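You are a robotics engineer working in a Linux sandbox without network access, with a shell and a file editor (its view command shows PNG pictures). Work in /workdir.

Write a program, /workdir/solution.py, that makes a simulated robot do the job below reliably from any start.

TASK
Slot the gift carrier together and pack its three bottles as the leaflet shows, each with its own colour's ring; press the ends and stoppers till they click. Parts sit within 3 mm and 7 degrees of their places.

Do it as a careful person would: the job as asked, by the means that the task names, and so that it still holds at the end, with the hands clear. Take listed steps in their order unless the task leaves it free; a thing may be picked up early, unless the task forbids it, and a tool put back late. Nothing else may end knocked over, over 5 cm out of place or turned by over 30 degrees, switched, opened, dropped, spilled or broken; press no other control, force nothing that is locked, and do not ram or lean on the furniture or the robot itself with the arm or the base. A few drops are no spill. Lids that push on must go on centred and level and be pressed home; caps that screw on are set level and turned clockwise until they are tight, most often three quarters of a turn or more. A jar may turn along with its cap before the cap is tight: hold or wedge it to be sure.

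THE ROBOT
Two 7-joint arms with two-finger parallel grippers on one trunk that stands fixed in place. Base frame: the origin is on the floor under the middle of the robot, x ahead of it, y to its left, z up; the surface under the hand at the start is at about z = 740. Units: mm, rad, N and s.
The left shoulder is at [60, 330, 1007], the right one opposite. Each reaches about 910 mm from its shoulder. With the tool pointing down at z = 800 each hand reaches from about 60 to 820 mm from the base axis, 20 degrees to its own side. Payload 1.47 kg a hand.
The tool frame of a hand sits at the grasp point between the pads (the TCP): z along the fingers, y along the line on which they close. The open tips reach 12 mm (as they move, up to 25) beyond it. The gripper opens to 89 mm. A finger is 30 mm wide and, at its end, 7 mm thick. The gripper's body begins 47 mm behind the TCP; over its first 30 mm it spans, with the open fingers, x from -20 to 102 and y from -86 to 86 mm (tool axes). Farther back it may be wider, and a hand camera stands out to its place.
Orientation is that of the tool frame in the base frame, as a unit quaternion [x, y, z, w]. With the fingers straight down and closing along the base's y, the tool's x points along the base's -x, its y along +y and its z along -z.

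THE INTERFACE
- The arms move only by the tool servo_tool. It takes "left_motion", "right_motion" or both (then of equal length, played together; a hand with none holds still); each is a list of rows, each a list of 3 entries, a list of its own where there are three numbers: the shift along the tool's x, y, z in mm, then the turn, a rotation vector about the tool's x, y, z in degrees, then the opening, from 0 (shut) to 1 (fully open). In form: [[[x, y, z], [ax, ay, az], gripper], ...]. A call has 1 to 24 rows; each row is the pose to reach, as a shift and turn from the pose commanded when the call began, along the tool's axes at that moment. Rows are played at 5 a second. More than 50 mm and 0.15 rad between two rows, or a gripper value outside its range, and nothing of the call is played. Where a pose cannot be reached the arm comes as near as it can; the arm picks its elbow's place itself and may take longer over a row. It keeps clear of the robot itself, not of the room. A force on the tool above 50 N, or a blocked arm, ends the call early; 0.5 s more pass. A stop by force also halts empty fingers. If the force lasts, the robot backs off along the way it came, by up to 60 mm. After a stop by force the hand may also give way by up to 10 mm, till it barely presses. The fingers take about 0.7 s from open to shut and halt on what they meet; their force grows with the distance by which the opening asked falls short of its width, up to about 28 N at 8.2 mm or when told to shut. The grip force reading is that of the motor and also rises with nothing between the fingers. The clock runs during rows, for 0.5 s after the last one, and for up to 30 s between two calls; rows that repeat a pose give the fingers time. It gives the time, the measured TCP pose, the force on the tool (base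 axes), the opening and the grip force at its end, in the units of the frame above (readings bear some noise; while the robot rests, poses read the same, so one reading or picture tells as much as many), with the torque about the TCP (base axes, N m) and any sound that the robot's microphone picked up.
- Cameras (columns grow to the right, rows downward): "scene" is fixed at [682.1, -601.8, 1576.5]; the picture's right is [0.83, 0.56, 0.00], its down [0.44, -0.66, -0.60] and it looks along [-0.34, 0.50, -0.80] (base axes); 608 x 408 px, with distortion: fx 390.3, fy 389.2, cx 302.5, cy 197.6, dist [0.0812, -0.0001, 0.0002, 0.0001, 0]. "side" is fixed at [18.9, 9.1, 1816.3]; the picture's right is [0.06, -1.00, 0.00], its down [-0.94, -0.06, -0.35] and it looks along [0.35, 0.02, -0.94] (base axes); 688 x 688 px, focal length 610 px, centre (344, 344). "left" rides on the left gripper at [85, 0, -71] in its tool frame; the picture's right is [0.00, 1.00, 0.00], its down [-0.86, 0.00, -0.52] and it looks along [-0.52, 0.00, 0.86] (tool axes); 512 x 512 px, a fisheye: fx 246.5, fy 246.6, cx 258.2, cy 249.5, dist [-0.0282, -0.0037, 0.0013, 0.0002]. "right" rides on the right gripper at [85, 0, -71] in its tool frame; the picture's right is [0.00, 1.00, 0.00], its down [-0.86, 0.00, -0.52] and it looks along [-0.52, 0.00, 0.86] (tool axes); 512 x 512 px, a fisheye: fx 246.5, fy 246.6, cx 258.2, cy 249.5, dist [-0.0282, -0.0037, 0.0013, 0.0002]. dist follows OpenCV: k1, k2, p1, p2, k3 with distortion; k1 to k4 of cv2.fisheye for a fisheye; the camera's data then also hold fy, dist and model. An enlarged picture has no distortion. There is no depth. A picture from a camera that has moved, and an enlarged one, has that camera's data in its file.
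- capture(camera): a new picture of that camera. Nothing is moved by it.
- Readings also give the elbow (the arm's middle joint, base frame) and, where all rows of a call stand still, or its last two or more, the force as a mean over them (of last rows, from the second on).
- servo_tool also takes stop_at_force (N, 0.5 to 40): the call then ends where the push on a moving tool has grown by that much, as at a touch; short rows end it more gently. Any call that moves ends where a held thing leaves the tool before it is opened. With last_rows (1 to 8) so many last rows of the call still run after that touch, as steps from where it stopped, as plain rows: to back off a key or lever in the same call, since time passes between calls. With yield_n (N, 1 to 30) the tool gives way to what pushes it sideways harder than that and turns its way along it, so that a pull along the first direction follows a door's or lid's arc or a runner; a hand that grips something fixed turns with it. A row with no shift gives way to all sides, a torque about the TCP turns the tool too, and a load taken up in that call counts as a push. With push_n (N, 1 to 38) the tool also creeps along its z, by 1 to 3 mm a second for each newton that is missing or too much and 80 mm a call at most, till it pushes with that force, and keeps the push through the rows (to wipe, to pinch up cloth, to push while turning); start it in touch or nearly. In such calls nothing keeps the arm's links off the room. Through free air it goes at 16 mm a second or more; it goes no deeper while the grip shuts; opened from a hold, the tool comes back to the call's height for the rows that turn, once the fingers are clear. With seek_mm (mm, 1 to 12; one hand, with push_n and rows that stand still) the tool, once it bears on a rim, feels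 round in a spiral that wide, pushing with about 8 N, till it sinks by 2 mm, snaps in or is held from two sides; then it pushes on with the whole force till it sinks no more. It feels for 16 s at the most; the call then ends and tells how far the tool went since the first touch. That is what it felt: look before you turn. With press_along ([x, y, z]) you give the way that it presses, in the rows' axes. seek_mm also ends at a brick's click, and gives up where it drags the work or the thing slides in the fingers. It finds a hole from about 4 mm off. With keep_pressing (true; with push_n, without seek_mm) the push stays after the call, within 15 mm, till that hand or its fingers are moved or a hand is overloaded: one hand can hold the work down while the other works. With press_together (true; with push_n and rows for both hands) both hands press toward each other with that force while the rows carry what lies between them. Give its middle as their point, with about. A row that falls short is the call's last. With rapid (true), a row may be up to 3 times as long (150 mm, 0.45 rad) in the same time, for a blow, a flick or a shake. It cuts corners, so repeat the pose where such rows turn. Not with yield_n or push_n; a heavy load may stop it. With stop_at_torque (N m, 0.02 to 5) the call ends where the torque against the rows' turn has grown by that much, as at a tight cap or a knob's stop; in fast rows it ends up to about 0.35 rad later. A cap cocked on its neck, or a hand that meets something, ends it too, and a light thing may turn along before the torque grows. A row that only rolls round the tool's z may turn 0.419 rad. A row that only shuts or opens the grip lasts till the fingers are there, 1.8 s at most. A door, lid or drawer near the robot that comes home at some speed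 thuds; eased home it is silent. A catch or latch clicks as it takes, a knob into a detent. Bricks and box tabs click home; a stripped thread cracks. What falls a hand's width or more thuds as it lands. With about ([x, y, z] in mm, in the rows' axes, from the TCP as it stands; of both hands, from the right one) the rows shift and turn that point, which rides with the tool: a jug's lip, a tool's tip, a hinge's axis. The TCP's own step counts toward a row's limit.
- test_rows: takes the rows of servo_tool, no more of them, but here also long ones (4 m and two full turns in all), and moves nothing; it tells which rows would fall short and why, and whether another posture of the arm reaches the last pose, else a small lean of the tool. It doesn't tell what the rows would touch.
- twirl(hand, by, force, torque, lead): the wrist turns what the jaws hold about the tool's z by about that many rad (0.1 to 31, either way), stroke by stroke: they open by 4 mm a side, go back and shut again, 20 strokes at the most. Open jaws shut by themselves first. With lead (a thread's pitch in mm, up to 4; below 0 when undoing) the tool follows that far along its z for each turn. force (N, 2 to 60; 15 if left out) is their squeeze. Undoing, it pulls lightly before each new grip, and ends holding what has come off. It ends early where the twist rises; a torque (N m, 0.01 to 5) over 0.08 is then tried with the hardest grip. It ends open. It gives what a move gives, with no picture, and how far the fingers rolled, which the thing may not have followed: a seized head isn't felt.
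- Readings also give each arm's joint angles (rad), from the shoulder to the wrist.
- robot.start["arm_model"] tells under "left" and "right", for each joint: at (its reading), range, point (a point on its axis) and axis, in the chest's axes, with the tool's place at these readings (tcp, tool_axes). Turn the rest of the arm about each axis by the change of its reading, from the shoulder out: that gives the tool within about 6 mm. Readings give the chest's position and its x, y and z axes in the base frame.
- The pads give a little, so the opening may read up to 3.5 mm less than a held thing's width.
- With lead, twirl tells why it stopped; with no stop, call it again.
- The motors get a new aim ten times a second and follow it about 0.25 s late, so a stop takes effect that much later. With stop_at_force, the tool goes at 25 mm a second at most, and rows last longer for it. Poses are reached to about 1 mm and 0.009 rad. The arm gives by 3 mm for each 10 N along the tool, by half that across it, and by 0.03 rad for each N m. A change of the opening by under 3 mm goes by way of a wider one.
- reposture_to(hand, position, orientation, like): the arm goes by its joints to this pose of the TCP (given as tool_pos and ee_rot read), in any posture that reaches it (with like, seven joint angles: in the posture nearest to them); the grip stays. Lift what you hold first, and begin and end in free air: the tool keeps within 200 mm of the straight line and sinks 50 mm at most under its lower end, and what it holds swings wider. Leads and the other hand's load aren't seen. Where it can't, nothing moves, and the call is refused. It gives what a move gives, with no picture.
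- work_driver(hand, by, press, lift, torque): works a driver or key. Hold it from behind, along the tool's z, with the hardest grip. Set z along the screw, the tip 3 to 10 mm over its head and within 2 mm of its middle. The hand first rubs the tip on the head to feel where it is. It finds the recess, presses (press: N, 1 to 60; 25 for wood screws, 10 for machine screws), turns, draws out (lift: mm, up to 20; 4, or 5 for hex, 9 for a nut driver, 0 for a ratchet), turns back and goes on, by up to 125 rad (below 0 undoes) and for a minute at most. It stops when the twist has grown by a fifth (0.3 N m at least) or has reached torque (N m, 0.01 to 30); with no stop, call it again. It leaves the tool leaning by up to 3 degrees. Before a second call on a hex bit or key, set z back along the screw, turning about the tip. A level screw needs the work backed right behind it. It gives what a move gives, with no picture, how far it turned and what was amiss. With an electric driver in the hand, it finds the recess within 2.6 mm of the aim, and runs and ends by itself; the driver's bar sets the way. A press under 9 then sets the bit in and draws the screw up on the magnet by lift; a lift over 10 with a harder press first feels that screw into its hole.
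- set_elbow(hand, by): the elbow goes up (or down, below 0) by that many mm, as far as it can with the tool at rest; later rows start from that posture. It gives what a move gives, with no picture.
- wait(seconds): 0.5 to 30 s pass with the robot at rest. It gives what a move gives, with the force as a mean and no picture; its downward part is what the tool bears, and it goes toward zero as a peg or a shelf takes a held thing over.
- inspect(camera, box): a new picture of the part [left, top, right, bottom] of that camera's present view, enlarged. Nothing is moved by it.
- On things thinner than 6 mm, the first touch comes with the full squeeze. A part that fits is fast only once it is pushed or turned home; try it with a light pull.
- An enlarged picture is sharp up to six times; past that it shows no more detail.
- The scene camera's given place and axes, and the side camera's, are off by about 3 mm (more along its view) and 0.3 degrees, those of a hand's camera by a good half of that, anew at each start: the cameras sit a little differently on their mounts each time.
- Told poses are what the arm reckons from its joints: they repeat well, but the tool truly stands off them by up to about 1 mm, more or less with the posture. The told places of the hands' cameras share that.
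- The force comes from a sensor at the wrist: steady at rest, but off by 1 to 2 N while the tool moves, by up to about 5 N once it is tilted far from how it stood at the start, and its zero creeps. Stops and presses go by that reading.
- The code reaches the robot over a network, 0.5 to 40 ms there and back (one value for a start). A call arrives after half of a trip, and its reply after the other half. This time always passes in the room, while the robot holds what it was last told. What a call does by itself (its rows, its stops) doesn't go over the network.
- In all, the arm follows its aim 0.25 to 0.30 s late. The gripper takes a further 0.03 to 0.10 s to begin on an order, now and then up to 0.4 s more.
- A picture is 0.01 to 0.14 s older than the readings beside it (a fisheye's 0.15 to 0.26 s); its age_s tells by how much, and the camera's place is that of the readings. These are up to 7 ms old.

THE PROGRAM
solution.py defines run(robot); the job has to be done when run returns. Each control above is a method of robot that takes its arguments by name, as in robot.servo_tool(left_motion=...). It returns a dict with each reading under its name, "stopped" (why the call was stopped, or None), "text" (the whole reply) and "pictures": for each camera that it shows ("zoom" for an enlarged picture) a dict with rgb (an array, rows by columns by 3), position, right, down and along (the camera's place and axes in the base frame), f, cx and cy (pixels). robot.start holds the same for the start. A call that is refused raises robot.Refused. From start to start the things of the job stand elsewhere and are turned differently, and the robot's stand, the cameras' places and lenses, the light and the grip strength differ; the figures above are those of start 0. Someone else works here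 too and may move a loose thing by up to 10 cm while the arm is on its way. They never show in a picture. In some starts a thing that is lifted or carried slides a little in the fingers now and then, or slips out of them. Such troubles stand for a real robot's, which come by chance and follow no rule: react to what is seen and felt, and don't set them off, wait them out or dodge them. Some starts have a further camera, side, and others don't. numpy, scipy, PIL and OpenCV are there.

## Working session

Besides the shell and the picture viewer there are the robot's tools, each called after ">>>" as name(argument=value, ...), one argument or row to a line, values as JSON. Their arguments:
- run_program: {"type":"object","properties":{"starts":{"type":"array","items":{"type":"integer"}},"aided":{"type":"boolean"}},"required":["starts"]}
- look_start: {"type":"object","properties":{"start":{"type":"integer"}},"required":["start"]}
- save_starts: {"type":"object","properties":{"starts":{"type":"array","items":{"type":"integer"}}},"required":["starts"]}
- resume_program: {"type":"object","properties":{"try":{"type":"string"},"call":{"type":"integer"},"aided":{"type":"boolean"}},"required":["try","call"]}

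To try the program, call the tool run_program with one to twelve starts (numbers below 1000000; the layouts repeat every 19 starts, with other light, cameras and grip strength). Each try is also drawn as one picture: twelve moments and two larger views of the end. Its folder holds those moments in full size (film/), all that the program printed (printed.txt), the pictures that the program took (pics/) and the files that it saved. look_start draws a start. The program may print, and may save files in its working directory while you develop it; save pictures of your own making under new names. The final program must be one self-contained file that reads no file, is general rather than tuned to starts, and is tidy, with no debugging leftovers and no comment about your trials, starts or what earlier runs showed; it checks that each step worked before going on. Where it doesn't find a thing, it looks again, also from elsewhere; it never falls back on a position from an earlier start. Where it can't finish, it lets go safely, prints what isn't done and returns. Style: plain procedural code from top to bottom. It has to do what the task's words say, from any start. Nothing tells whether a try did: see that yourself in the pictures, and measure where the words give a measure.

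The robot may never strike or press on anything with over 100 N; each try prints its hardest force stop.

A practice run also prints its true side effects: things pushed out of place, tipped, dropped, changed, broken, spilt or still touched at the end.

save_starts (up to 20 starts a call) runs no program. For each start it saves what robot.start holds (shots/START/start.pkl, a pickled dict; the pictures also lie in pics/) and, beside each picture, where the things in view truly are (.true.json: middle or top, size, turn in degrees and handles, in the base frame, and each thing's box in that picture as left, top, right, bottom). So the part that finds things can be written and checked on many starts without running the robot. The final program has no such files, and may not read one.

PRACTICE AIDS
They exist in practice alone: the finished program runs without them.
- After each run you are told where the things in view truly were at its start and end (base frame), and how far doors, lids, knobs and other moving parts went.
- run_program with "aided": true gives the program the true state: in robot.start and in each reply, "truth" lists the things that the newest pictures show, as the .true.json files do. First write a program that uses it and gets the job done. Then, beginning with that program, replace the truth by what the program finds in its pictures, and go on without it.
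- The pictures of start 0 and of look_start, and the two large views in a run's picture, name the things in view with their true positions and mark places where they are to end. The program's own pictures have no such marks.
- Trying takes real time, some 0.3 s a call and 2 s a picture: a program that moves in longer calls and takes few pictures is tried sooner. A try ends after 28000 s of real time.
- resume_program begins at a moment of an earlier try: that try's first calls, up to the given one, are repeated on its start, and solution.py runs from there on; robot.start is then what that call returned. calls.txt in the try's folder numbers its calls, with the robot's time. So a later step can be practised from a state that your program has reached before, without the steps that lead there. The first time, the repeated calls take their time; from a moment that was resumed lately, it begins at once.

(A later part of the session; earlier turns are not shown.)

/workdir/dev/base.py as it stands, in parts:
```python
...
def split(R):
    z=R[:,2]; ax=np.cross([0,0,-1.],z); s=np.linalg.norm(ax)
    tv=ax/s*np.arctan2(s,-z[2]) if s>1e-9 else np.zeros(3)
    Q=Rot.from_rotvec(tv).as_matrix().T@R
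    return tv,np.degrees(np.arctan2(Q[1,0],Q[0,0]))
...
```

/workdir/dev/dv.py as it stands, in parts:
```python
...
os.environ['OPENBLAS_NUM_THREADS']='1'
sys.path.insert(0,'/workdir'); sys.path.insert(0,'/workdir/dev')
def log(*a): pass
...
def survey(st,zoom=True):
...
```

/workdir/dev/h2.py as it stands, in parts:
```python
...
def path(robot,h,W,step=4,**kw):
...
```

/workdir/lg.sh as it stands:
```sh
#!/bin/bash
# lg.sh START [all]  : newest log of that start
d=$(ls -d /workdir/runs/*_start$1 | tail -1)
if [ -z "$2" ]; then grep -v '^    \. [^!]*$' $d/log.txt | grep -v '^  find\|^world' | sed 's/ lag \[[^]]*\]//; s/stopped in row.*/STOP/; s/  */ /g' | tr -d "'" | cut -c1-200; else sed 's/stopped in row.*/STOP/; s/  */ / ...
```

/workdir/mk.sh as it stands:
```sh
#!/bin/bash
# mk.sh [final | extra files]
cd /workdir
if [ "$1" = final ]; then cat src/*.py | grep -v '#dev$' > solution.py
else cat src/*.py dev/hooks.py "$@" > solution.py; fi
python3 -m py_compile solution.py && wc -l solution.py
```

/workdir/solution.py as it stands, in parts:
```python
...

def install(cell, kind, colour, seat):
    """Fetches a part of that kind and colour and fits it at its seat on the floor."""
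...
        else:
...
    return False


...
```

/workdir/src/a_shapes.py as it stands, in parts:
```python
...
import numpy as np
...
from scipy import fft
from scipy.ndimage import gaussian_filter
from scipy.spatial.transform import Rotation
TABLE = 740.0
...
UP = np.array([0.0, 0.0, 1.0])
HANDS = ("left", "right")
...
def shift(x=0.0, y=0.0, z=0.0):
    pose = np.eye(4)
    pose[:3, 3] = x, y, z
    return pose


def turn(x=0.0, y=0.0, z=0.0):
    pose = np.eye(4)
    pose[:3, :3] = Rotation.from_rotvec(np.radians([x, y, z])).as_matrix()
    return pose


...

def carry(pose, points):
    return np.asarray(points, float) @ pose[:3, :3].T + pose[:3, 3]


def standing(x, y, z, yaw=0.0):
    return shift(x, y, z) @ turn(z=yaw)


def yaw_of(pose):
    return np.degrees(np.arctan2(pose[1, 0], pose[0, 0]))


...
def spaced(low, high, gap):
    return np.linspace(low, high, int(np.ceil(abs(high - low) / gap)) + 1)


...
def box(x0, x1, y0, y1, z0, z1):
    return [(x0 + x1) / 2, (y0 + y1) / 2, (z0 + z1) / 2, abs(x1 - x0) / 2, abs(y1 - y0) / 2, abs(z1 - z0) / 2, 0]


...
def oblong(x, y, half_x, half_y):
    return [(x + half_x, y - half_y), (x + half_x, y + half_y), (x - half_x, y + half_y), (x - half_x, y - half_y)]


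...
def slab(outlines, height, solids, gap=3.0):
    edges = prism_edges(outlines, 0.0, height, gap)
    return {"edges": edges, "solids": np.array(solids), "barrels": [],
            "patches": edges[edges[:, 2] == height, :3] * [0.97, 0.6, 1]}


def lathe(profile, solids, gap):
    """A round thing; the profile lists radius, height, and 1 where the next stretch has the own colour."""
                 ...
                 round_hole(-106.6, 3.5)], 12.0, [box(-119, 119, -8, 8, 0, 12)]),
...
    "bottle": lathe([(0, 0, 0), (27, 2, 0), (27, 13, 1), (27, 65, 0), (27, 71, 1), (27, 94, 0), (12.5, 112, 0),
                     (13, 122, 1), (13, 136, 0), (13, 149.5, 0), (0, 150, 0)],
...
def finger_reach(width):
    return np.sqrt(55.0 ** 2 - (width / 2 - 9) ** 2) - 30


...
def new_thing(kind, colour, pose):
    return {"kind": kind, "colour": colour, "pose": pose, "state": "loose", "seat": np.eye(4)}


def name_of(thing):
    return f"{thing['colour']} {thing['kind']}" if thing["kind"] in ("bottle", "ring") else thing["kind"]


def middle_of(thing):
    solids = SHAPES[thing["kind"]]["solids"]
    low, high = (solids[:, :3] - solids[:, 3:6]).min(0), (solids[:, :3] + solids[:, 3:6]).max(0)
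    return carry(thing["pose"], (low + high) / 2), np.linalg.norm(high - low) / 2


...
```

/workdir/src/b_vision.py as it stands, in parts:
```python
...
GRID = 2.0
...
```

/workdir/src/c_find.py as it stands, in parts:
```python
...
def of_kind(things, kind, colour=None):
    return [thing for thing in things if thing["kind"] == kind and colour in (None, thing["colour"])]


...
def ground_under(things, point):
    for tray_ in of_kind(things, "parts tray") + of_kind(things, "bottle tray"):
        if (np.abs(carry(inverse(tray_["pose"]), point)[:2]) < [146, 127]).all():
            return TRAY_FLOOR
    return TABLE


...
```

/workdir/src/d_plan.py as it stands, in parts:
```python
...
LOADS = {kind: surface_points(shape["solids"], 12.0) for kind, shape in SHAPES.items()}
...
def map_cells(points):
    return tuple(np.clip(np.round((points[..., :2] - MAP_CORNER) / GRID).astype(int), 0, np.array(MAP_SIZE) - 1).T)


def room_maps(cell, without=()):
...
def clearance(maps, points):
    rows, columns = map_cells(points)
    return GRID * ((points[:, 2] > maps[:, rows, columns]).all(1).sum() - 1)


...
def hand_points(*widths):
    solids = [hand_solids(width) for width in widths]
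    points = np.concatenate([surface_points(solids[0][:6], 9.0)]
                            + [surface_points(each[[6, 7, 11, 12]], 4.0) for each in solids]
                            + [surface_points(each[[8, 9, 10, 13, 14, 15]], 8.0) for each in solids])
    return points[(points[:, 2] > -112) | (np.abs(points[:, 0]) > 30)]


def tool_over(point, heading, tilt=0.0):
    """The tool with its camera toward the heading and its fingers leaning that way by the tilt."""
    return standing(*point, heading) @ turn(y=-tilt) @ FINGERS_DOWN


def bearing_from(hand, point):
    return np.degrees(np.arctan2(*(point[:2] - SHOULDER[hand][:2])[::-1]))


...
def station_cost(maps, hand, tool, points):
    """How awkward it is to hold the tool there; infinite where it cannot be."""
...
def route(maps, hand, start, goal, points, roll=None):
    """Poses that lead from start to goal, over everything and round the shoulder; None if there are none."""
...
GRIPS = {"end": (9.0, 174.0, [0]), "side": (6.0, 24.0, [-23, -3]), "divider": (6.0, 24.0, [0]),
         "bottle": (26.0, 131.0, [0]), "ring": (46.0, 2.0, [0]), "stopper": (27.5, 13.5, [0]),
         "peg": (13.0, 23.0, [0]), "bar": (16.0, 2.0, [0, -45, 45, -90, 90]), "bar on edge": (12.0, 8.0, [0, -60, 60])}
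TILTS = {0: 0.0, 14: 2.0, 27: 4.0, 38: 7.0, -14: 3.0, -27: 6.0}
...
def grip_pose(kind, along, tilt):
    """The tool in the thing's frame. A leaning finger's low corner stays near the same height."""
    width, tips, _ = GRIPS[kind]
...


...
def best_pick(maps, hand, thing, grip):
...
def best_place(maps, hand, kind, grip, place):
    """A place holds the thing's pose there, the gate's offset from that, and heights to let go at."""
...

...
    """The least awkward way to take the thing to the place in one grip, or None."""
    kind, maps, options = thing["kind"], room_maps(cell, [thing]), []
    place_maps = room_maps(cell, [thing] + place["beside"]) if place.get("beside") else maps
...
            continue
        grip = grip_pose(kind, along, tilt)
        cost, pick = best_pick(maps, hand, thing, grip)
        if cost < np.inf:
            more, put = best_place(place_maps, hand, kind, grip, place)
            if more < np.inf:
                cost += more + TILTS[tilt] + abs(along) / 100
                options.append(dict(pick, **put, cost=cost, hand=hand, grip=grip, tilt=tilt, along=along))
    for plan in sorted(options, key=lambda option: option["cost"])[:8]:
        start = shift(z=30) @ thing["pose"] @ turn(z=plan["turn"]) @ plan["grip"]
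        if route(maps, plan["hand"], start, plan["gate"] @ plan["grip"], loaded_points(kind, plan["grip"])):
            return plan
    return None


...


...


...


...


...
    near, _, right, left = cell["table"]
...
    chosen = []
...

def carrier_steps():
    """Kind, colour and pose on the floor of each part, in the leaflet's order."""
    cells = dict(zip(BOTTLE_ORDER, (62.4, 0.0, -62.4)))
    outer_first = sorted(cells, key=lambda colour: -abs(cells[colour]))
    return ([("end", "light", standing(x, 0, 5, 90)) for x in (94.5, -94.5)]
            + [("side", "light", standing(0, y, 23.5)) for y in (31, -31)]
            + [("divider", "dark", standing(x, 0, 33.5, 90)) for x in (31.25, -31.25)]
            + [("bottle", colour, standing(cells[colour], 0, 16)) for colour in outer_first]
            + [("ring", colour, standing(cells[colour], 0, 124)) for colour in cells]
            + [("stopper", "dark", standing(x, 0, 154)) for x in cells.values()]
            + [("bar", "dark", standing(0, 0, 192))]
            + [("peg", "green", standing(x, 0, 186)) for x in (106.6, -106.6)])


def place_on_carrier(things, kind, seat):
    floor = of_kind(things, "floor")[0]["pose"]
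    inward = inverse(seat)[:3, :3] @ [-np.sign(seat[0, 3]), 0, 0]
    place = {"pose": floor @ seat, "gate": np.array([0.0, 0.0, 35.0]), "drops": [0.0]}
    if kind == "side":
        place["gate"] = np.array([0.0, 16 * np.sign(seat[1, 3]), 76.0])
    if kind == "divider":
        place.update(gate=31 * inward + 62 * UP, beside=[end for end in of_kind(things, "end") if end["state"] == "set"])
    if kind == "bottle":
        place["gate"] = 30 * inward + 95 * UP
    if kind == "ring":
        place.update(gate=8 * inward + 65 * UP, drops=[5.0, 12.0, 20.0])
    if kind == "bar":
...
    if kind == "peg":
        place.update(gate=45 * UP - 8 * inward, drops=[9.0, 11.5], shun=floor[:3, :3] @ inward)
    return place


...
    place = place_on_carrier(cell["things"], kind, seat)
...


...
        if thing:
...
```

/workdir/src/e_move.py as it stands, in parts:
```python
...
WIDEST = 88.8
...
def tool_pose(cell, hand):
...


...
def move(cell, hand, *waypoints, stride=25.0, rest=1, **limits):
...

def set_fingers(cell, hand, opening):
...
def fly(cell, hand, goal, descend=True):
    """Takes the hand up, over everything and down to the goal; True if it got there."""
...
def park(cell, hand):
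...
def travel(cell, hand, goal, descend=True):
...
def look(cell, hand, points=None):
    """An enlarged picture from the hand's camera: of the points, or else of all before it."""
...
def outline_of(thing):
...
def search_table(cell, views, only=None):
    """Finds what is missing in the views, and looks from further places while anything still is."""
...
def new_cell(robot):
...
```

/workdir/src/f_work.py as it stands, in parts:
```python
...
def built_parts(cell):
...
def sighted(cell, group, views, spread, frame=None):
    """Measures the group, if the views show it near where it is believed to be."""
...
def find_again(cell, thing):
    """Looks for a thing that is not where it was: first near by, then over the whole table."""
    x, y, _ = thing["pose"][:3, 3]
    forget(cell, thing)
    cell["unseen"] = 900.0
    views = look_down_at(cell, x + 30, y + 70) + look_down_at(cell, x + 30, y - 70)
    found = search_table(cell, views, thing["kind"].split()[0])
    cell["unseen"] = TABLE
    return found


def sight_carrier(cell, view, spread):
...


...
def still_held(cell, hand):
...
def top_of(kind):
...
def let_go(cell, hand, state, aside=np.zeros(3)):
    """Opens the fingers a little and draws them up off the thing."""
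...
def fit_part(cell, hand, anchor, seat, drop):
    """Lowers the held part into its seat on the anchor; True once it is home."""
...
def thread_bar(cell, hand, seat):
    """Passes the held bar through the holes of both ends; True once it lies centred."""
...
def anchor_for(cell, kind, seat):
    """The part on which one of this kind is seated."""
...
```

```bash
cd /workdir; ./lg.sh 5
```

```text
table [ 350. 1035. -610. 630.] {left: array([4.93, 5.05, 5.14], dtype=float32), right: array([4.88, 5.06, 5.19], dtype=float32)}
 elbow left 21 [-68.1, 363.0, 1272.8]
 elbow right 41 [124.0, -215.9, 1274.0]
 elbow right 21 [124.0, -214.2, 1274.1]
 mount right [ 1.24 -0.42 1.25 0.02 -0.08 -0.1 ] (490.9,0.8,740.0,116.6) [1061, 832, 1060, 832, 1060, 832]
 elbow right 69 [-57.1, -339.1, 1279.9]
 mount left [ 1.47 -0.23 0.87 0.19 -0.13 -0.1 ] (492.3,0.4,740.0,116.9) [1060, 831, 1060, 832, 1060, 832]
STEP light end [94.5 0. ] {hand: left, tilt: 0, along: 0, turn: 0, opening: 17.0, drop: 0.0} 7.7 127
 see v22 end 1 met 0.94 share 0.95 (626.3,347.8,746.2,0.8) [ 1. -0. -0.4 0. 0. 0.6] err [1.2 0.6 0.2]
 see v23 end 1 met 0.94 share 0.96 (625.9,347.7,746.1,0.7) [-0.4 -0.1 -0.1 -0. 0. -0.1] err [0.9 0.5 0.1]
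 see v24 floor 1 met 0.82 share 0.94 (492.3,0.9,739.7,116.9) [-0.1 -0.5 -0.5 0. -0. -0. ] err [ 0.3 0.9 -0.3]
 see v25 floor 1 met 0.91 share 1.00 (492.2,0.6,739.2,116.9) [-0.2 0.2 -0.4 -0. 0. 0.1] err [ 0.2 0.6 -0.8]
 held v25 end [1.02 0.97] [-0.1 0. 0.1 0.2 -0.1 -0. ] [-0.2 0.1 0.4 0.2 -0. 0. ]
 feel [0. 0.] [ 0.81 -0.24 5.03]
 . 165 l n5 force=16.0 [449.5 85.1 944.9] F [0.2 0.1 0.8] w 8.8 ! heard: snap STOP
 home? 1.5 True
STEP light end [-94.5 0. ] {hand: left, tilt: 0, along: 0, turn: 0, opening: 25.0, drop: 0.0} 5.2 170
 see v26 end 1 met 0.90 share 0.94 (626.9,396.0,746.3,0.6) [1.8 0. 0. 0. 0. 0.4] err [1.7 0.7 0.3]
 see v27 end 1 met 0.92 share 0.95 (626.2,395.8,746.3,0.6) [-0.7 -0.1 -0.1 0. 0. -0. ] err [1.1 0.5 0.3]
 see v28 floor 2 met 0.81 share 1.00 (491.8,1.1,739.5,116.9) [ 0.6 0.1 0.3 0. 0. -0.1] err [ 0.8 1.1 -0.5]
 see v29 floor 2 met 0.84 share 1.00 (491.7,0.6,739.6,116.8) [-0.4 0.3 0.1 0. -0. -0.1] err [ 0.7 0.7 -0.4]
 held v29 end [1.01 0.95] [-0.2 0.1 0.1 -0.1 -0.2 0. ] [-0.3 0.1 0.4 -0.1 -0.2 0. ]
 feel [0. 0.] [ 0.48 -0.28 5.06]
 . 194 l n5 force=16.0 [535.8 -84.2 944.3] F [-2.5 2.2 12. ] w 8.8 ! heard: snap
 home? 1.1 True
STEP light side [ 0. 31.] {hand: left, tilt: 0, along: -23, turn: 180, opening: 22.0, drop: 0.0} 6.5 199
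 see v30 side 1 met 1.01 share 0.97 (472.6,295.1,747.0,90.1) [-0.2 -0.2 -0. -0. 0. 0. ] err [0.6 0.1 1. ]
 see v31 side 1 met 0.94 share 0.91 (472.4,294.9,746.9,90.2) [-0.2 0.2 -0.1 -0. -0. 0. ] err [ 0.4 -0.1 0.9]
 see v32 floor 3 met 0.85 share 0.97 (492.2,0.6,740.1,117.5) [-0.3 -0.4 0.5 -0.1 -0.1 0.7] err [1.2 0.6 0.1]
 see v33 floor 3 met 0.91 share 1.00 (492.0,-0.7,740.1,117.1) [-1.1 0.7 0. -0. -0. -0.4] err [ 1. -0.7 0.1]
 held v33 side [1.04 1. ] [ 0.2 0.2 0.2 0. -0. -0. ] [-0. 0.2 1.1 0. -0.2 -0.1]
 feel [0. 0.] [-0.01 0.3 5.04]
 . 224 l n14 force=11.0 [453.6 5.4 812.3] F [ 0.4 0.2 -0.1] w 6.0 ! STOP
 home? 1.0 False
STEP light side [ 0. -31.] {hand: left, tilt: 0, along: -23, turn: 180, opening: 22.0, drop: 0.0} 6.4 229
 see v34 side 1 met 1.00 share 1.00 (427.6,295.2,746.7,90.0) [-0.1 -0.2 0.3 -0. -0. -0.2] err [0.6 0.2 0.7]
 see v35 side 1 met 0.97 share 1.00 (427.4,295.0,746.7,90.1) [-0.2 0.2 -0. 0. -0. 0. ] err [ 0.4 -0. 0.7]
 see v36 floor 4 met 0.87 share 1.00 (493.0,-0.8,740.2,117.5) [-0.6 -0.8 0.1 -0. 0. 0.4] err [ 1. -0.9 0.2]
 see v37 floor 4 met 0.92 share 0.97 (492.3,-0.9,740.7,117.1) [ 0.3 0.6 0.5 -0. 0. -0.4] err [ 0.2 -0.9 0.7]
 held v37 side [1.08 1. ] [ 0.2 0.1 0.2 -0. -0.1 -0. ] [-0.3 0.1 1.3 -0. -0.4 -0. ]
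 feel [0. 0.] [0.25 0.31 4.8 ]
 . 253 l n14 force=11.0 [509.3 33.8 812.7] F [ 0.4 -0.5 0.5] w 6.0 ! STOP
 home? 0.5 False
STEP dark divider [31.25 0. ] {hand: left, tilt: 0, along: 0, turn: 0, opening: 22.0, drop: 0.0} 5.1 258
 see v38 divider 1 met 0.97 share 0.95 (625.9,253.3,746.6,0.2) [-0.1 -0.5 0. 0. -0. -0.2] err [0.9 0.3 0.6]
 see v39 divider 1 met 0.98 share 0.97 (625.7,253.2,746.6,0.2) [-0.2 -0.1 0.1 0. 0. -0. ] err [0.7 0.2 0.6]
 see v40 floor 5 met 0.83 share 0.99 (492.8,-0.1,740.5,117.1) [ 0.4 -0.8 -0.1 0. 0. 0.1] err [ 0.8 -0.1 0.5]
 see v41 floor 5 met 0.88 share 1.00 (492.0,-0.4,740.6,117.0) [ 0.1 0.9 0.1 0.1 0. -0.1] err [-0. -0.4 0.6]
 held v41 divider [1.1 1.04] [-0.2 0.1 -0.1 -0. -0. 0. ] [-0.4 0.1 0.2 -0. -0.3 0. ]
 feel [0. 0.] [ 0.22 -0.46 5.25]
 . 281 l n12 force=10.0 [478.7 27.5 823.4] F [0.7 0.1 1. ] w 6.0 ! STOP
 home? 0.4 False
STEP dark divider [-31.25 0. ] {hand: left, tilt: 0, along: 0, turn: 0, opening: 22.0, drop: 0.0} 5.0 284
 see v42 divider 1 met 0.97 share 0.92 (626.1,299.4,746.6,0.1) [ 0.1 -0.5 -0.1 0. -0. -0.1] err [1.1 0.4 0.6]
 see v43 divider 1 met 0.99 share 0.94 (625.9,299.4,746.7,0.2) [-0.2 0. 0.1 0. 0. 0.1] err [0.9 0.4 0.7]
 see v44 floor 6 met 0.84 share 1.00 (492.3,-0.0,740.6,117.2) [ 0.2 -0.4 -0. 0. -0. 0.2] err [ 0.3 -0. 0.6]
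 see v45 floor 6 met 0.88 share 1.00 (492.5,-1.0,740.8,117.1) [-1. 0.2 0.2 0. -0. -0. ] err [ 0.5 -1. 0.8]
 held v45 divider [1.06 1.02] [-0.2 0.1 -0. -0. -0. 0. ] [-0.8 0.1 0.5 -0.1 -0.3 0. ]
 feel [0. 0.] [-0.24 -0.09 4.72]
 . 309 l n12 force=10.0 [506.9 -28.4 823. ] F [0.6 0.4 0.5] w 6.0 ! STOP
 home? 0.8 False
STEP red bottle [62.4 0. ] {hand: right, tilt: 14, along: 0, turn: 0, opening: 42.0, drop: 0.0} 7.1 311
 see v46 bottle 1 met 0.80 share 0.90 (617.1,-279.1,745.9) [ 0.4 0.5 -1.4 0. 0. -0. ] err [ 0.2 0.9 -0.1]
 see v47 bottle 1 met 0.87 share 0.91 (616.9,-279.2,745.1) [-0.2 -0.2 -0.8 0. 0. -0. ] err [-0. 0.7 -0.9]
 see v48 floor 7 met 0.95 share 0.99 (491.7,-0.9,741.0,116.9) [ 0.5 0.7 0.2 -0. 0. -0.2] err [-0.3 0.1 1. ]
 see v49 floor 7 met 0.91 share 0.97 (491.6,-1.0,741.0,116.8) [-0. 0.1 0. -0. -0. -0.1] err [-0.4 0. 1. ]
 held v49 bottle [0.98 0.95] [-0.4 0.2 -0.4 -0.1 0.1 -0. ] [-1. 0.2 -0.1 -0.1 0.7 -0. ]
 feel [0. 0.] [ 0.66 -1.38 4.97]
 home? -1.4 False
STEP blue bottle [-62.4 0. ] {hand: right, tilt: 14, along: 0, turn: 60, opening: 42.0, drop: 0.0} 7.0 348
 see v50 bottle 1 met 0.88 share 0.92 (503.8,-204.5,745.6) [ 0.4 -0.5 -1.6 -0. 0. -0. ] err [-0.2 0.5 -0.4]
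 see v51 bottle 1 met 0.91 share 0.96 (503.7,-204.9,744.9) [-0.1 -0.3 -0.7 -0. 0. 0. ] err [-0.3 0.2 -1.1]
 see v52 floor 8 met 0.95 share 0.97 (491.1,-0.2,741.0,116.9) [ 0.9 0.1 0.1 -0.1 -0. 0.1] err [-0.9 0.8 1. ]
 see v53 floor 8 met 0.87 share 0.92 (491.8,-0.1,740.9,116.6) [-0.2 -0.6 -0.2 -0. -0. -0.3] err [-0.2 0.9 0.9]
 held v53 bottle [0.96 0.86] [-0.2 0.1 -0.2 0. 0.1 0. ] [-0.6 0.1 -0.1 0. 0.7 0. ]
 feel [0. 0.] [ 0.37 -0.05 5.19]
 home? -1.7 False
STEP yellow bottle [0. 0.] {hand: right, tilt: 0, along: 0, turn: 0, opening: 42.0, drop: 0.0} 4.2 387
 see v54 bottle 1 met 0.81 share 0.90 (618.2,-359.0,746.3) [ 0.8 0.6 -0.1 0. -0. -0. ] err [0.2 1. 0.3]
 see v55 bottle 1 met 0.84 share 0.89 (617.8,-359.4,746.0) [-0.4 -0.4 -0.4 -0. -0. -0. ] err [-0.2 0.6 -0. ]
 see v56 floor 9 met 0.80 share 1.00 (491.7,-0.8,740.9,116.7,L0.6) [-0.6 0.4 0.1 0.1 0. 0. ] err [-0.3 0.2 0.9]
 see v57 floor 9 met 0.81 share 1.00 (491.9,-0.7,740.8,116.7,L1.3) [ 0. -0.3 -0.1 0.1 0. -0. ] err [-0.1 0.3 0.8]
 held v57 bottle [0.95 0.9 ] [ 0. 0.2 -0.1 0. -0.3 0. ] [ 0.6 0.4 -0.7 0.1 -0.5 0. ]
 feel [0. 0.] [-0.54 -0.43 4.13]
 . 408 r n19 force=8.0 [492. -0.7 911.2] F [-0.2 -0.3 0.6] w 26.0 ! STOP
 home? -0.6 False
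STEP red ring [62.4 0. ] {hand: right, tilt: 14, along: 0, turn: 300, opening: 62.0, drop: 5.0} 10.5 419
 see v58 ring 1 met 0.97 share 1.00 (488.9,-368.4,746.9) [ 0.2 -0.2 0.8 0. 0. -0. ] err [-0.1 0.6 0.9]
 see v59 ring 1 met 0.93 share 1.00 (488.9,-368.6,746.9) [-0. -0.2 -0.1 0. 0. -0. ] err [-0.1 0.4 0.9]
 see v60 floor 10 met 0.86 share 0.90 (491.4,-1.3,740.9,116.9,L2.8) [-0.2 0.8 0.1 0.1 0. 0.2] err [-0.6 -0.3 0.9]
 see v61 floor 10 met 0.85 share 1.00 (492.1,-1.6,740.4,117.2,L6.3) [-0.7 -0.5 -0.5 0. -0. -0.1] err [ 0.2 -0.6 0.3]
 see v61 bottle 1 met 0.00 share 0.00 (463.5,54.2,756.3,L6.3) [0. 0. 0. 0. 0. 0.] err [-0.2 -0.7 -0.2]
 held v61 ring [0.99 0.94] [ 0.1 0.3 0. -0. 0. -0. ] [ 0.4 0.4 -0.6 -0.1 1.1 -0. ]
 feel [0. 0.] [0.76 0.12 5.7 ]
 home? 6.1 False
STEP yellow ring [0. 0.] {hand: right, tilt: 0, along: 0, turn: 300, opening: 62.0, drop: 12.0} 5.8 452
 see v62 ring 1 met 0.84 share 1.00 (647.2,-92.4,740.8) [-0.5 0.1 1.2 0. 0. -0. ] err [-0.8 0.6 0.8]
 see v63 ring 1 met 0.81 share 1.00 (647.2,-92.6,740.9) [-0. -0.2 0.1 0. 0. -0. ] err [-0.8 0.4 0.9]
 see v64 floor 11 met 0.66 share 1.00 (491.3,-1.1,740.2,118.7,L13.9) [ 0.8 0.5 -0.2 0. -0. -0.7] err [-0.6 -0.1 -0. ]
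 see v65 floor 11 met 0.37 share 0.29 (490.4,-1.5,740.1,130.5,L30.5) [ 0.1 1.1 -0.1 -0. -0. -0.2] err [-1.5 -0.5 -1. ]
 see v65 bottle 1 met 0.38 share 0.10 (491.0,-1.2,755.7,L30.5) [-0.2 0.5 0. -0.5 -0.2 -0. ] err [ -1.4 -1.4 -10.6]
 held v65 ring [0.87 0.81] [-0.1 0.4 0.1 -0. 0. 0. ] [-0.3 0.4 0.3 -0.1 -0.3 0. ]
 feel [0. 0.] [0.27 0.12 5.2 ]
 home? 14.8 False
 see v66 floor 11 met 0.36 share 0.29 (490.5,-1.5,740.2,130.5,L30.5) [ 0.1 1. -0. -0. 0. -0.3] err [-1.4 -0.4 -0.9]
 see v66 bottle 1 met 0.40 share 0.13 (491.8,-1.2,755.7,L30.5) [-0. -0.4 0. 0.5 -0.2 0. ] err [ 1. -1.3 -10.7]
 held v66 ring [0.88 0.82] [ 0.1 0.1 0. -0. -0. -0. ] [-0.1 0.1 0.2 -0. -0.1 -0. ]
 feel [0. 0.] [ 0.23 -0.12 4.94]
 home? 14.2 False
 see v67 floor 11 met 0.37 share 0.57 (490.3,-1.4,740.1,130.5,L30.5) [ 0.3 1.2 -0.1 -0. 0. -0.3] err [-1.7 -0.4 -1. ]
 see v67 bottle 1 met 0.34 share 0.11 (491.4,-1.1,755.7,L30.5) [ 0. 0. -0. -0.1 -0.1 0. ] err [ -0.3 -1.1 -10.7]
 held v67 ring [0.87 0.82] [ 0. 0. 0. 0. -0. -0.] [-0.2 0. 0.3 0. -0.4 -0. ]
 feel [0. 0.] [0.52 0.6 5.13]
 home? 15.0 False
 see v68 floor 11 met 0.39 share 0.38 (489.4,-1.4,740.1,130.2,L30.5) [ 0.7 2. -0.1 -0. 0. -0.6] err [-2.5 -0.3 -1. ]
 see v68 bottle 1 met 0.42 share 0.15 (492.0,-1.1,755.7,L30.5) [ 0. -0.7 -0. 0.7 0. 0. ] err [ 1.7 -1.1 -10.7]
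 held v68 ring [0.86 0.81] [-0. 0.1 -0. -0. -0. 0. ] [-0.1 0.1 0.1 -0. -0.4 -0. ]
 feel [0. 0.] [-0.34 -0.35 5.23]
 home? 14.3 False
END 511.1191840171814
```

```bash
cd /workdir; ./lg.sh 5 all | grep -A32 'STEP red bottle' | tail -18; cat src/f_work.py | sed -n '1,30p' | head -5; ls src
```

```text
 held v49 bottle [0.98 0.95] [-0.4 0.2 -0.4 -0.1 0.1 -0. ] [-1. 0.2 -0.1 -0.1 0.7 -0. ]
 . 339 r n2 [466.8 50.1 984.2] lag [0.1 0.8 0.5 0. 0.1 0.1] F [-0.3 -0.4 -1.8] w 26.0
 . 340 r n5 force=4.0 [467. 50.4 976.7] lag [ 0.4 0.9 -0.1 -0.1 0.1 0. ] F [-0.4 -0.3 -1.4] w 26.0
 feel [0. 0.] [ 0.66 -1.38 4.97]
 . 345 r n19 force=8.0 [466.8 50.2 910.8] lag [ 1.2 0.7 -3.8 -0. 0.2 -0.1] F [-1.7 -0.2 4.3] w 26.0
 home? -1.4 False
 . 347 r n4 [466.8 50.3 910.8] lag [ 1.2 0.8 -3.7 -0.1 0.1 0. ] F [-0.3 0.1 -0.1] w 33.2
 . 349 r n6 [480.3 23.5 940.1] lag [ 0.1 0.4 0.8 -0. 0.1 0. ] F [-0.2 -0.2 -0.2] w 33.2
STEP blue bottle [-62.4 0. ] {hand: right, tilt: 14, along: 0, turn: 60, opening: 42.0, drop: 0.0} 7.0 348
 . 353 r n14 [ 500.2 -209.5 944.4] lag [-0.4 0. 0.3 -0.1 -0. -0.2] F [-0.4 -0.1 -0.4] w 42.5
 see v50 bottle 1 met 0.88 share 0.92 (503.8,-204.5,745.6) [ 0.4 -0.5 -1.6 -0. 0. -0. ] err [-0.2 0.5 -0.4]
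 . 354 r n3 [ 500.9 -209.5 935.2] lag [ 0. 0. 0.5 -0. -0.1 -0.2] F [ 0.1 -0.1 -0.1] w 42.5
 see v51 bottle 1 met 0.91 share 0.96 (503.7,-204.9,744.9) [-0.1 -0.3 -0.7 -0. 0. 0. ] err [-0.3 0.2 -1.1]
 . 356 r n6 force=7 [ 501.2 -210.1 899.7] lag [ 0.1 0.5 0.3 -0. -0.1 -0.2] F [-0.3 0. -0.1] w 42.5
 . 358 r n4 [ 501.2 -210.2 899.8] lag [-0. 0.5 0.2 -0.1 -0.1 0.1] F [-0.9 0. -0.2] w 25.2
 . 360 r n7 force=20 [ 500.7 -209.8 927.7] lag [ 0.1 -0.3 0.3 -0.1 -0. 0.1] F [-0.7 -0.3 -2.4] w 25.2
 . 365 r n24 [ 504.4 -24.8 1134.3] lag [ 0.4 -0.3 0.7 0.2 0. -0. ] F [-0.5 -0.7 -2.2] w 25.2
 . 366 r n2 [ 504.3 -24.3 1134.3] lag [-0.1 -0.5 0.6 0.1 -0. -0.1] F [-0.2 -0.8 -2.4] w 25.2


# ---------------------------------------------------------------- keeping track

def built_parts(cell):
a_shapes.py
b_vision.py
c_find.py
d_plan.py
e_move.py
f_work.py
```

```bash
cd /workdir; python3 - <<'E'
s=open('src/a_shapes.py').read()
a=s.index('def inverse('); b=s.index('def carry(')
s=s[:a]+s[b:]
s=s.replace("from scipy import fft\n","from numpy.linalg import inv as inverse\nfrom scipy import fft\n")
s=s.replace('''    "bottle": lathe(''','''    "bar on edge": slab([oblong(0, 0, 120, 6)], 16.0, [box(-119, 119, -6, 6, 0, 16)]),
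    "bottle": lathe(''')
open('src/a_shapes.py','w').write(s)

s=open('src/d_plan.py').read()
s=s.replace('''"bar": (16.0, 2.0, [-117, 117])}''','''"bar": (16.0, 2.0, [0, -45, 45, -90, 90]), "bar on edge": (12.0, 8.0, [0, -60, 60])}''')
s=s.replace('''    alongs = GRIPS[kind][2] if kind != "bar" or place.get("threaded") else [0, -45, 45, -90, 90]
    for hand, along, tilt in product(hands, alongs, TILTS):
        grip = grip_pose(kind, along, tilt)
''','''    for hand, along, tilt in product(HANDS, place.get("alongs", GRIPS[kind][2]), TILTS):
        if any(option["cost"] < TILTS[tilt] + 3.5 for option in options):
            continue
        grip = grip_pose(kind, along, tilt)
''')
s=s.replace("def plan_move(cell, thing, place, hands=HANDS, routed=True):","def plan_move(cell, thing, place):").replace("if not routed or route(","if route(")
s=s.replace("place.update(threaded=True, drops=[])","place.update(threaded=True, alongs=[-117, 117], drops=[])")
s=s.replace('''def carrier_steps():''','''def can_take(cell, thing):
    maps = room_maps(cell, [thing])
    return any(best_pick(maps, hand, thing, grip_pose(thing["kind"], along, tilt))[0] < np.inf
               for tilt, along, hand in product(TILTS, GRIPS[thing["kind"]][2], HANDS))


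def can_place(cell, kind, place):
    maps = room_maps(cell, place.get("beside", []))
    hands = HANDS[:1] if kind in ("end", "divider") else HANDS
    return any(best_place(maps, hand, kind, grip_pose(kind, along, tilt), place)[0] < np.inf
               for tilt, along, hand in product(TILTS, place.get("alongs", GRIPS[kind][2]), hands))


def room_on_ground(cell, maps, kind, pose):
    """The room round such a thing if it stood there; below zero where it could not."""
    points = carry(pose, LOADS[kind][LOADS[kind][:, 2] < 13] * [1, 1, 0]) + 2.5 * UP
    near, _, right, _ = cell["table"]
    if points[:, 0].min() < near + 8 or points[:, 1].min() < right + 8 or maps[0][map_cells(points)].min() < pose[2, 3] - 3:
        return -GRID
    return clearance(maps, points)


def distance_to_carrier(floor, points):
    return np.linalg.norm(np.maximum(np.abs(carry(inverse(floor["pose"]), points)[:, :2]) - [112, 46], 0), axis=1).min()


def free_spots(cell, thing, kind, floors):
    """Places to set the thing down, away from the carrier, the handiest first."""
    maps, spots = room_maps(cell, [thing]), []
    near, _, right, left = cell["table"]
    apart = 130 if kind == "bottle" else 75
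    for x, y, yaw in np.random.default_rng(0).uniform([max(near, 280), right, 0], [720, left - 130, 180], (5000, 3)):
        pose = standing(x, y, ground_under(cell["things"], (x, y, 0)), yaw)
        room = room_on_ground(cell, maps, kind, pose)
        if room >= 16 and all(distance_to_carrier(floor, carry(pose, LOADS[kind])) > apart for floor in floors):
            spots.append((np.hypot(x - 480, 0.6 * y) + 12 * (24 - room), pose))
    chosen = []
    for _, pose in sorted(spots, key=lambda spot: spot[0]):
        if len(chosen) < 30 and all(np.linalg.norm((pose - other)[:2, 3]) > 35 for other in chosen):
            chosen.append(pose)
    return chosen


def carrier_steps():''')
s+='''

def plan_step(cell, kind, colour, seat):
    """The best plan for a step, and the loose thing that it takes."""
    place = place_on_carrier(cell["things"], kind, seat)
    loose = [thing for thing in of_kind(cell["things"], kind, colour) if thing["state"] == "loose"]
    plans = [(plan_move(cell, thing, place) if thing["pose"][2, 2] > 0.9 else None, thing) for thing in loose]
    return min(plans, key=lambda option: option[0]["cost"] if option[0] else np.inf, default=(None, None))


def rehearse(cell):
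    """Goes through the job in thought. Yields each step that has no plan: its world, thing and place."""
    world = dict(cell, things=[dict(thing, real=thing) for thing in cell["things"]])
    for kind, colour, seat in carrier_steps():
        plan, thing = plan_step(world, kind, colour, seat)
        place = place_on_carrier(world["things"], kind, seat)
        if thing and not plan:
            yield world, thing, place
        if thing:
            thing.update(pose=place["pose"], state="set")
'''
open('src/d_plan.py','w').write(s)

s=open('src/f_work.py').read()
s=s.replace('''    return sighted(cell, built_parts(cell), [view], (spread, spread, 0.5, 0.1, 0.1, spread / 2))''','''    parts = built_parts(cell)
    floor = parts[0]["pose"]
    levelled = standing(*floor[:2, 3], (floor[2, 3] + TABLE) / 2, yaw_of(floor)) @ inverse(floor)
    for part in parts:
        part["pose"] = levelled @ part["pose"]
    return sighted(cell, parts, [view], (spread, spread, 0.5, 0.1, 0.1, spread / 2))''')
a=s.index('def install(')
s=s[:a]
open('src/f_work.py','w').write(s)
E
cat > src/g_job.py <<'E'
# ---------------------------------------------------------------- making room

BAR_ROLLED = shift(z=13) @ turn(x=48) @ shift(z=-8)


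def put_down(cell, hand, seat):
    """Sets the held thing down at the seat, by touch, and leaves it there."""
    thing = cell["held"][hand]
    goal, rolled = seat @ thing["grip"], seat[2, 2] < 0.9
    arrived = fly(cell, hand, shift(z=35) @ goal) and still_held(cell, hand)
    if arrived:
        move(cell, hand, shift(z=6) @ goal, stride=6.0, stop_at_force=6)
        move(cell, hand, shift(z=0 if rolled else -3) @ goal, stride=1.0, stop_at_force=2.5)
    if arrived and rolled:
        cell["held"][hand], thing["state"] = None, "loose"
        set_fingers(cell, hand, GRIPS[thing["kind"]][0] + 4)
        move(cell, hand, cell["aim"][hand] @ shift(z=-14), shift(z=40) @ cell["aim"][hand] @ shift(z=-30), stride=4.0)
    elif arrived:
        let_go(cell, hand, "loose")
        thing["pose"] = standing(*thing["pose"][:2, 3], seat[2, 3], yaw_of(thing["pose"]))
    return arrived


def set_aside(cell, thing, later=None, floors=()):
    """Moves a thing to a free spot, from which it can go to its place in the later world if one is given."""
    on_edge = thing["kind"] == "bar" and thing["pose"][2, 2] < 0.5
    taken, floors = thing, list(floors) + of_kind(cell["things"], "floor")
    if on_edge:
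        taken = new_thing("bar on edge", "dark", standing(*middle_of(thing)[0] - 8 * UP, yaw_of(thing["pose"])))
    world = dict(cell, things=[taken if other is thing else other for other in cell["things"]])
    for spot in free_spots(cell, thing, thing["kind"], floors):
        lies = [turn(z=angle) @ BAR_ROLLED for angle in (0, 180)] if on_edge else [np.eye(4)]
        plans = [plan_move(world, taken, {"pose": spot @ lie, "gate": 35 * lie[2, :3], "drops": [0.0]}) for lie in lies]
        plan = min(filter(None, plans), key=lambda plan: plan["cost"], default=None)
        if plan and later:
            moved = dict(thing, pose=spot)
            others = [other for other in later[0]["things"] if other.get("real", other) is not thing]
            plan = plan_move(dict(later[0], things=others + [moved]), moved, later[1]) and plan
        if plan:
            log('ASIDE', thing["kind"], at(thing), spot[:3, 3], {k: plan[k] for k in ('hand', 'tilt', 'along', 'turn', 'opening')})  #dev
            cell["things"] = world["things"]
            done = pick(cell, taken, plan) and put_down(cell, plan["hand"], plan["seat"])
            if on_edge and any(other is taken for other in cell["things"]):
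                find_again(cell, taken)
            return done
    return False


def free_ways(cell, thing, things, lengths):
    """Straight ways along which the thing could slide among the things, with the room at their ends."""
    maps = room_maps(dict(cell, things=things), [thing])
    for length, angle in product(lengths, range(0, 360, 30)):
        way = thing["pose"][:3, :3] @ turn(z=angle)[:3, 0] * length * [1, 1, 0]
        rooms = [room_on_ground(cell, maps, thing["kind"], shift(*way * part) @ thing["pose"])
                 for part in spaced(0.15, 1, 6 / length)]
        if min(rooms) >= 0:
            yield way, rooms[-1]


def drag(cell, thing, way):
    """Draws a flat thing along the table under the shut fingertips."""
    maps, top = room_maps(cell, [thing]), top_of(thing["kind"]) + finger_reach(0.0)
    options = [(max(station_cost(maps, hand, shift(*way * part) @ thing["pose"] @ tool_over((0, 0, top), heading),
                                 hand_points(0.0)) for part in (0, 0.5, 1)), hand, heading)
               for hand, heading in product(HANDS, range(0, 360, 90 if thing["kind"] == "floor" else 180))]
    cost, hand, heading = min(options)
    press, cell["opening"][hand] = tool_over((0, 0, top), heading), 0.0
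    log('DRAG', thing["kind"], at(thing), way, cost, hand, heading)  #dev
    if cost == np.inf or not travel(cell, hand, shift(z=90) @ thing["pose"] @ press):
        return False
    if sighted(cell, [thing], [look(cell, hand, outline_of(thing))], (2.5, 2.5, 1, 0.1, 0.1, 1.5)):
        move(cell, hand, shift(z=12) @ thing["pose"] @ press)
        move(cell, hand, shift(z=-3) @ thing["pose"] @ press, stride=2.0, stop_at_force=4)
        move(cell, hand, shift(*way) @ cell["aim"][hand], stride=4.0, push_n=7)
        cell["aim"][hand], thing["pose"] = tool_pose(cell, hand), shift(*way) @ thing["pose"]
        move(cell, hand, shift(z=90) @ cell["aim"][hand], rest=2)
        if sighted(cell, [thing], [look(cell, hand, outline_of(thing))], (5, 5, 0.5, 0.1, 0.1, 4)):
            return True
    return find_again(cell, thing)


def move_floor(cell):
    """Draws the floor to where every part can be fitted, after clearing the way."""
    floor = of_kind(cell["things"], "floor")[0]
    fixed = [thing for thing in cell["things"] if thing["kind"] not in GRIPS]
    loose = [thing for thing in cell["things"] if thing["kind"] in GRIPS]
    options = []
    for way, _ in free_ways(cell, floor, fixed, (30, 55, 90)):
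        sweep = [dict(floor, pose=shift(*way * part) @ floor["pose"]) for part in (0.3, 0.65, 1)]
        blockers = [thing for thing in loose if min(distance_to_carrier(at_, outline_of(thing)) for at_ in sweep) < 12]
        options.append((np.linalg.norm(sweep[-1]["pose"][:2, 3] - [470, 20]) + 40 * len(blockers), way, sweep, blockers))
    for _, way, sweep, blockers in sorted(options, key=lambda option: option[0])[:6]:
        rest = [thing for thing in cell["things"] if not any(thing is other for other in blockers + [floor])]
        if all(can_place(world, thing["kind"], place) for world, thing, place in rehearse(dict(cell, things=rest + sweep[-1:]))):
            return all(set_aside(cell, thing, floors=sweep) for thing in blockers) and drag(cell, floor, way)
    return False


def make_room(cell):
    """Moves one thing that would be in the way later on, or out of reach by then; False if there is none."""
    floor = of_kind(cell["things"], "floor")[0]
    loose = sorted((thing for thing in cell["things"] if thing["kind"] in GRIPS),
                   key=lambda thing: distance_to_carrier(floor, outline_of(thing)))
    if loose and distance_to_carrier(floor, outline_of(loose[0])) < 1.5:
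        set_aside(cell, loose[0])
        return True
    for world, thing, place in rehearse(cell):
        log('SNAG', thing["kind"], at(thing))  #dev
        if not can_place(world, thing["kind"], place):
            for blocker in loose[:4]:
                rest = [other for other in world["things"] if other["real"] is not blocker or other["state"] == "set"]
                if can_place(dict(world, things=rest), thing["kind"], place):
                    set_aside(cell, blocker)
                    return True
            return move_floor(cell)
        if thing["pose"][2, 2] > 0.9 and not can_take(world, thing) and can_take(cell, thing["real"]):
            set_aside(cell, thing["real"], (world, place))
            return True
    return False


def make_handy(cell, thing, place):
    """Brings a thing that cannot go to its place in one grip to where it can."""
    if thing["kind"] == "bar" and thing["pose"][2, 2] > 0.9 and not can_take(cell, thing):
        ways = list(free_ways(cell, thing, cell["things"], (25, 45)))
        return bool(ways) and drag(cell, thing, max(ways, key=lambda way: way[1] - np.linalg.norm(way[0]) / 20)[0])
    return set_aside(cell, thing, (cell, place))


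# ---------------------------------------------------------------- the job

def bring_and_fit(cell, hand, plan, seat, gate):
    """Takes the held part to the carrier and fits it; seat and gate are poses on the floor."""
    thing, floor = cell["held"][hand], of_kind(cell["things"], "floor")[0]
    anchor = anchor_for(cell, thing["kind"], seat)
    if thing["kind"] == "bar":
        done = thread_bar(cell, hand, seat)
    else:
        done = (fly(cell, hand, floor["pose"] @ gate @ thing["grip"], descend=False)
                and sight_carrier(cell, look(cell, hand, outline_of(floor)), 2.5)
                and move(cell, hand, floor["pose"] @ gate @ thing["grip"])
                and fit_part(cell, hand, anchor, inverse(anchor["seat"]) @ seat, plan["drop"]))
    if done:
        let_go(cell, hand, "set", floor["pose"][:3, :3] @ (gate - seat)[:3, 3] * [1, 1, 0] * (thing["kind"] != "bar"))
        thing.update(seat=seat, pose=anchor["pose"] @ inverse(anchor["seat"]) @ seat)
    return done


def install(cell, kind, colour, seat):
    """Fetches a part of that kind and colour and fits it at its seat on the floor."""
    for _ in range(5):
        plan, thing = plan_step(cell, kind, colour, seat)
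        floor = of_kind(cell["things"], "floor")[0]
        if not thing:
            search_table(cell, [], kind)
        elif not plan:
            make_handy(cell, thing, place_on_carrier(cell["things"], kind, seat))
        else:
            log('STEP', colour, kind, seat[:2, 3], plan["hand"], 'tilt', plan["tilt"], plan["along"], plan["opening"], plan["drop"], round(plan["cost"], 1), round(time.time() - T0))  #dev
            turned, gate = (inverse(floor["pose"]) @ plan[name] for name in ("seat", "gate"))
            if pick(cell, thing, plan):
                return bring_and_fit(cell, plan["hand"], plan, turned, gate)
    return False


def faults_of_carrier(cell):
    """Looks the carrier over from two sides; gives the parts that do not sit in their places."""
    floor, views = of_kind(cell["things"], "floor")[0], []
    for hand in HANDS:
        spot = floor["pose"][:3, 3] * [1, 1, 0] + 1060 * UP
        goal, cell["opening"][hand] = tool_over(spot, bearing_from(hand, spot), 45), WIDEST
        if travel(cell, hand, goal @ shift(-40, 0, -110)):
            views.append(look(cell, hand, np.concatenate([outline_of(part) for part in built_parts(cell)])))
    sighted(cell, built_parts(cell), views, (2, 2, 0.5, 0.1, 0.1, 1))
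    faults = []
    for part in built_parts(cell)[1:]:
        seen = sighted(cell, [part], views, (1.2, 1.2, 2.0, 0.5, 0.5, 0.5))
        if not seen or np.linalg.norm((part["pose"] - floor["pose"] @ part["seat"])[:3, 3]) > 3:
            faults.append(part)
    return faults


def run(robot):
    cell = new_cell(robot)
    survey(cell)
    steps = carrier_steps()
    if of_kind(cell["things"], "floor"):
        for _ in range(8):
            if not make_room(cell):
                break
        floor = of_kind(cell["things"], "floor")[0]
        if floor["pose"][1, 0] < 0:
            floor["pose"] = floor["pose"] @ turn(z=180)
        while steps and install(cell, *steps[0]):
            del steps[0]
    if steps:
        print("Not done:", ", ".join(name_of({"kind": kind, "colour": colour}) for kind, colour, _ in steps))
    else:
        for part in faults_of_carrier(cell):
            print("Not seen in its place:", name_of(part))
    for hand in HANDS:
        if not cell["held"][hand]:
            park(cell, hand)
    log('END', time.time() - T0)  #dev
E
python3 - <<'E'
s=open('/workdir/src/f_work.py').read()
s=s.replace('''search_table(cell, views, thing["kind"])''','''search_table(cell, views, thing["kind"].split()[0])''')
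open('/workdir/src/f_work.py','w').write(s)
E
./mk.sh
cat > dev/t11.py <<'E'
import sys; sys.path.insert(0,'/workdir/dev')
from t8 import *
import dv
def at(t): return t['pose'][:3,3].round()
def lg(*a): print('  ',*a,flush=True)
dv.log=lg; dv.at=at; dv.T0=time.time()
def pick(c,t,p): c['held'][p['hand']]=t; return True
def put_down(c,h,seat): t=c['held'][h]; t['pose']=seat; c['held'][h]=None; return True
def find_again(c,t): t.update(kind='bar',pose=standing(*t['pose'][:2,3],740,yaw_of(t['pose'])))
def drag(c,t,way): lg('DRAG',t['kind'],way); t['pose']=shift(*way)@t['pose']; return True
def bring(c,h,p,seat,gate): t=c['held'][h]; t.update(pose=p['seat'],state='set',seat=seat); c['held'][h]=None; return True
dv.pick=pick; dv.put_down=put_down; dv.find_again=find_again; dv.drag=drag; dv.bring_and_fit=bring; dv.search_table=lambda *a:0
for i in map(int,sys.argv[1:]):
    c=world(i); c['held']={}; t0=time.time(); print('layout',i); dv.log=lg
    for _ in range(8):
        if not make_room(c): break
    dv.log=lambda *a: None if a[0]=='STEP' and a[-2]<12 else lg(*a)
    for s in carrier_steps():
        if not install(c,*s): print('FAIL',s[:2]); break
    print('  ',round(time.time()-t0))
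E
python3 dev/t11.py $(seq 0 8) > v/o1 2>&1 & python3 dev/t11.py $(seq 9 18) > v/o2 2>&1; wait; cat v/o1 v/o2 | tr -d "'" | cut -c1-170
```

```text
1731 solution.py
layout 0
   ASIDE bar [365.  64. 756.] [573.38  70.48 740.  ] {hand: left, tilt: 0, along: 0, turn: 180, opening: 32.0}
   12
layout 1
   ASIDE bar [504. 174. 756.] [ 465.25 -417.1   740.  ] {hand: right, tilt: 0, along: 90, turn: 180, opening: 32.0}
   18
layout 2
   STEP yellow ring [0. 0.] right tilt 38 0 54.0 12.0 19.2 41
   16
layout 3
   ASIDE bar [575. 164. 756.] [425.91  97.35 740.  ] {hand: left, tilt: 0, along: 90, turn: 180, opening: 32.0}
   STEP green peg [-106.6    0. ] left tilt 38 0 29.0 11.5 16.2 67
   21
layout 4
   11
layout 5
   15
layout 6
   STEP dark stopper [-62.4   0. ] right tilt 38 0 43.5 0.0 16.4 111
   20
layout 7
   ASIDE bar [608.  77. 756.] [425.91  42.35 740.  ] {hand: left, tilt: 0, along: 0, turn: 0, opening: 32.0}
   SNAG side [472. 317. 746.]
   ASIDE bottle [518. -14. 740.] [ 566.44 -257.68  746.  ] {hand: right, tilt: 0, along: 0, turn: 285, opening: 42.0}
   DRAG floor [-55.   0.   0.]
   STEP green peg [-106.6    0. ] right tilt -27 0 29.0 11.5 12.5 149
   36
layout 8
   SNAG bar [340. 369. 748.]
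FAIL (bar, dark)
   48
layout 9
   SNAG bar [580. 413. 740.]
   ASIDE bar [580. 413. 740.] [479.78  42.79 740.  ] {hand: left, tilt: 0, along: -45, turn: 0, opening: 32.0}
   15
layout 10
   STEP blue ring [-62.4   0. ] left tilt 27 0 62.0 5.0 16.8 24
   11
layout 11
   12
layout 12
   11
layout 13
   SNAG bar [448. 438. 740.]
   DRAG bar [12.12 21.87  0.  ]
   11
layout 14
   19
layout 15
   STEP yellow ring [0. 0.] left tilt 27 0 62.0 5.0 14.1 88
   12
layout 16
   10
layout 17
   SNAG bar [527. 488. 740.]
   DRAG bar [12.5  21.65  0.  ]
   20
layout 18
   ASIDE bar [561. 105. 756.] [ 516.88 -435.23  740.  ] {hand: right, tilt: 0, along: 0, turn: 180, opening: 32.0}
   STEP blue ring [-62.4   0. ] right tilt 27 0 62.0 5.0 15.3 139
   STEP dark stopper [-62.4   0. ] left tilt -14 0 43.5 0.0 14.0 142
   23
```

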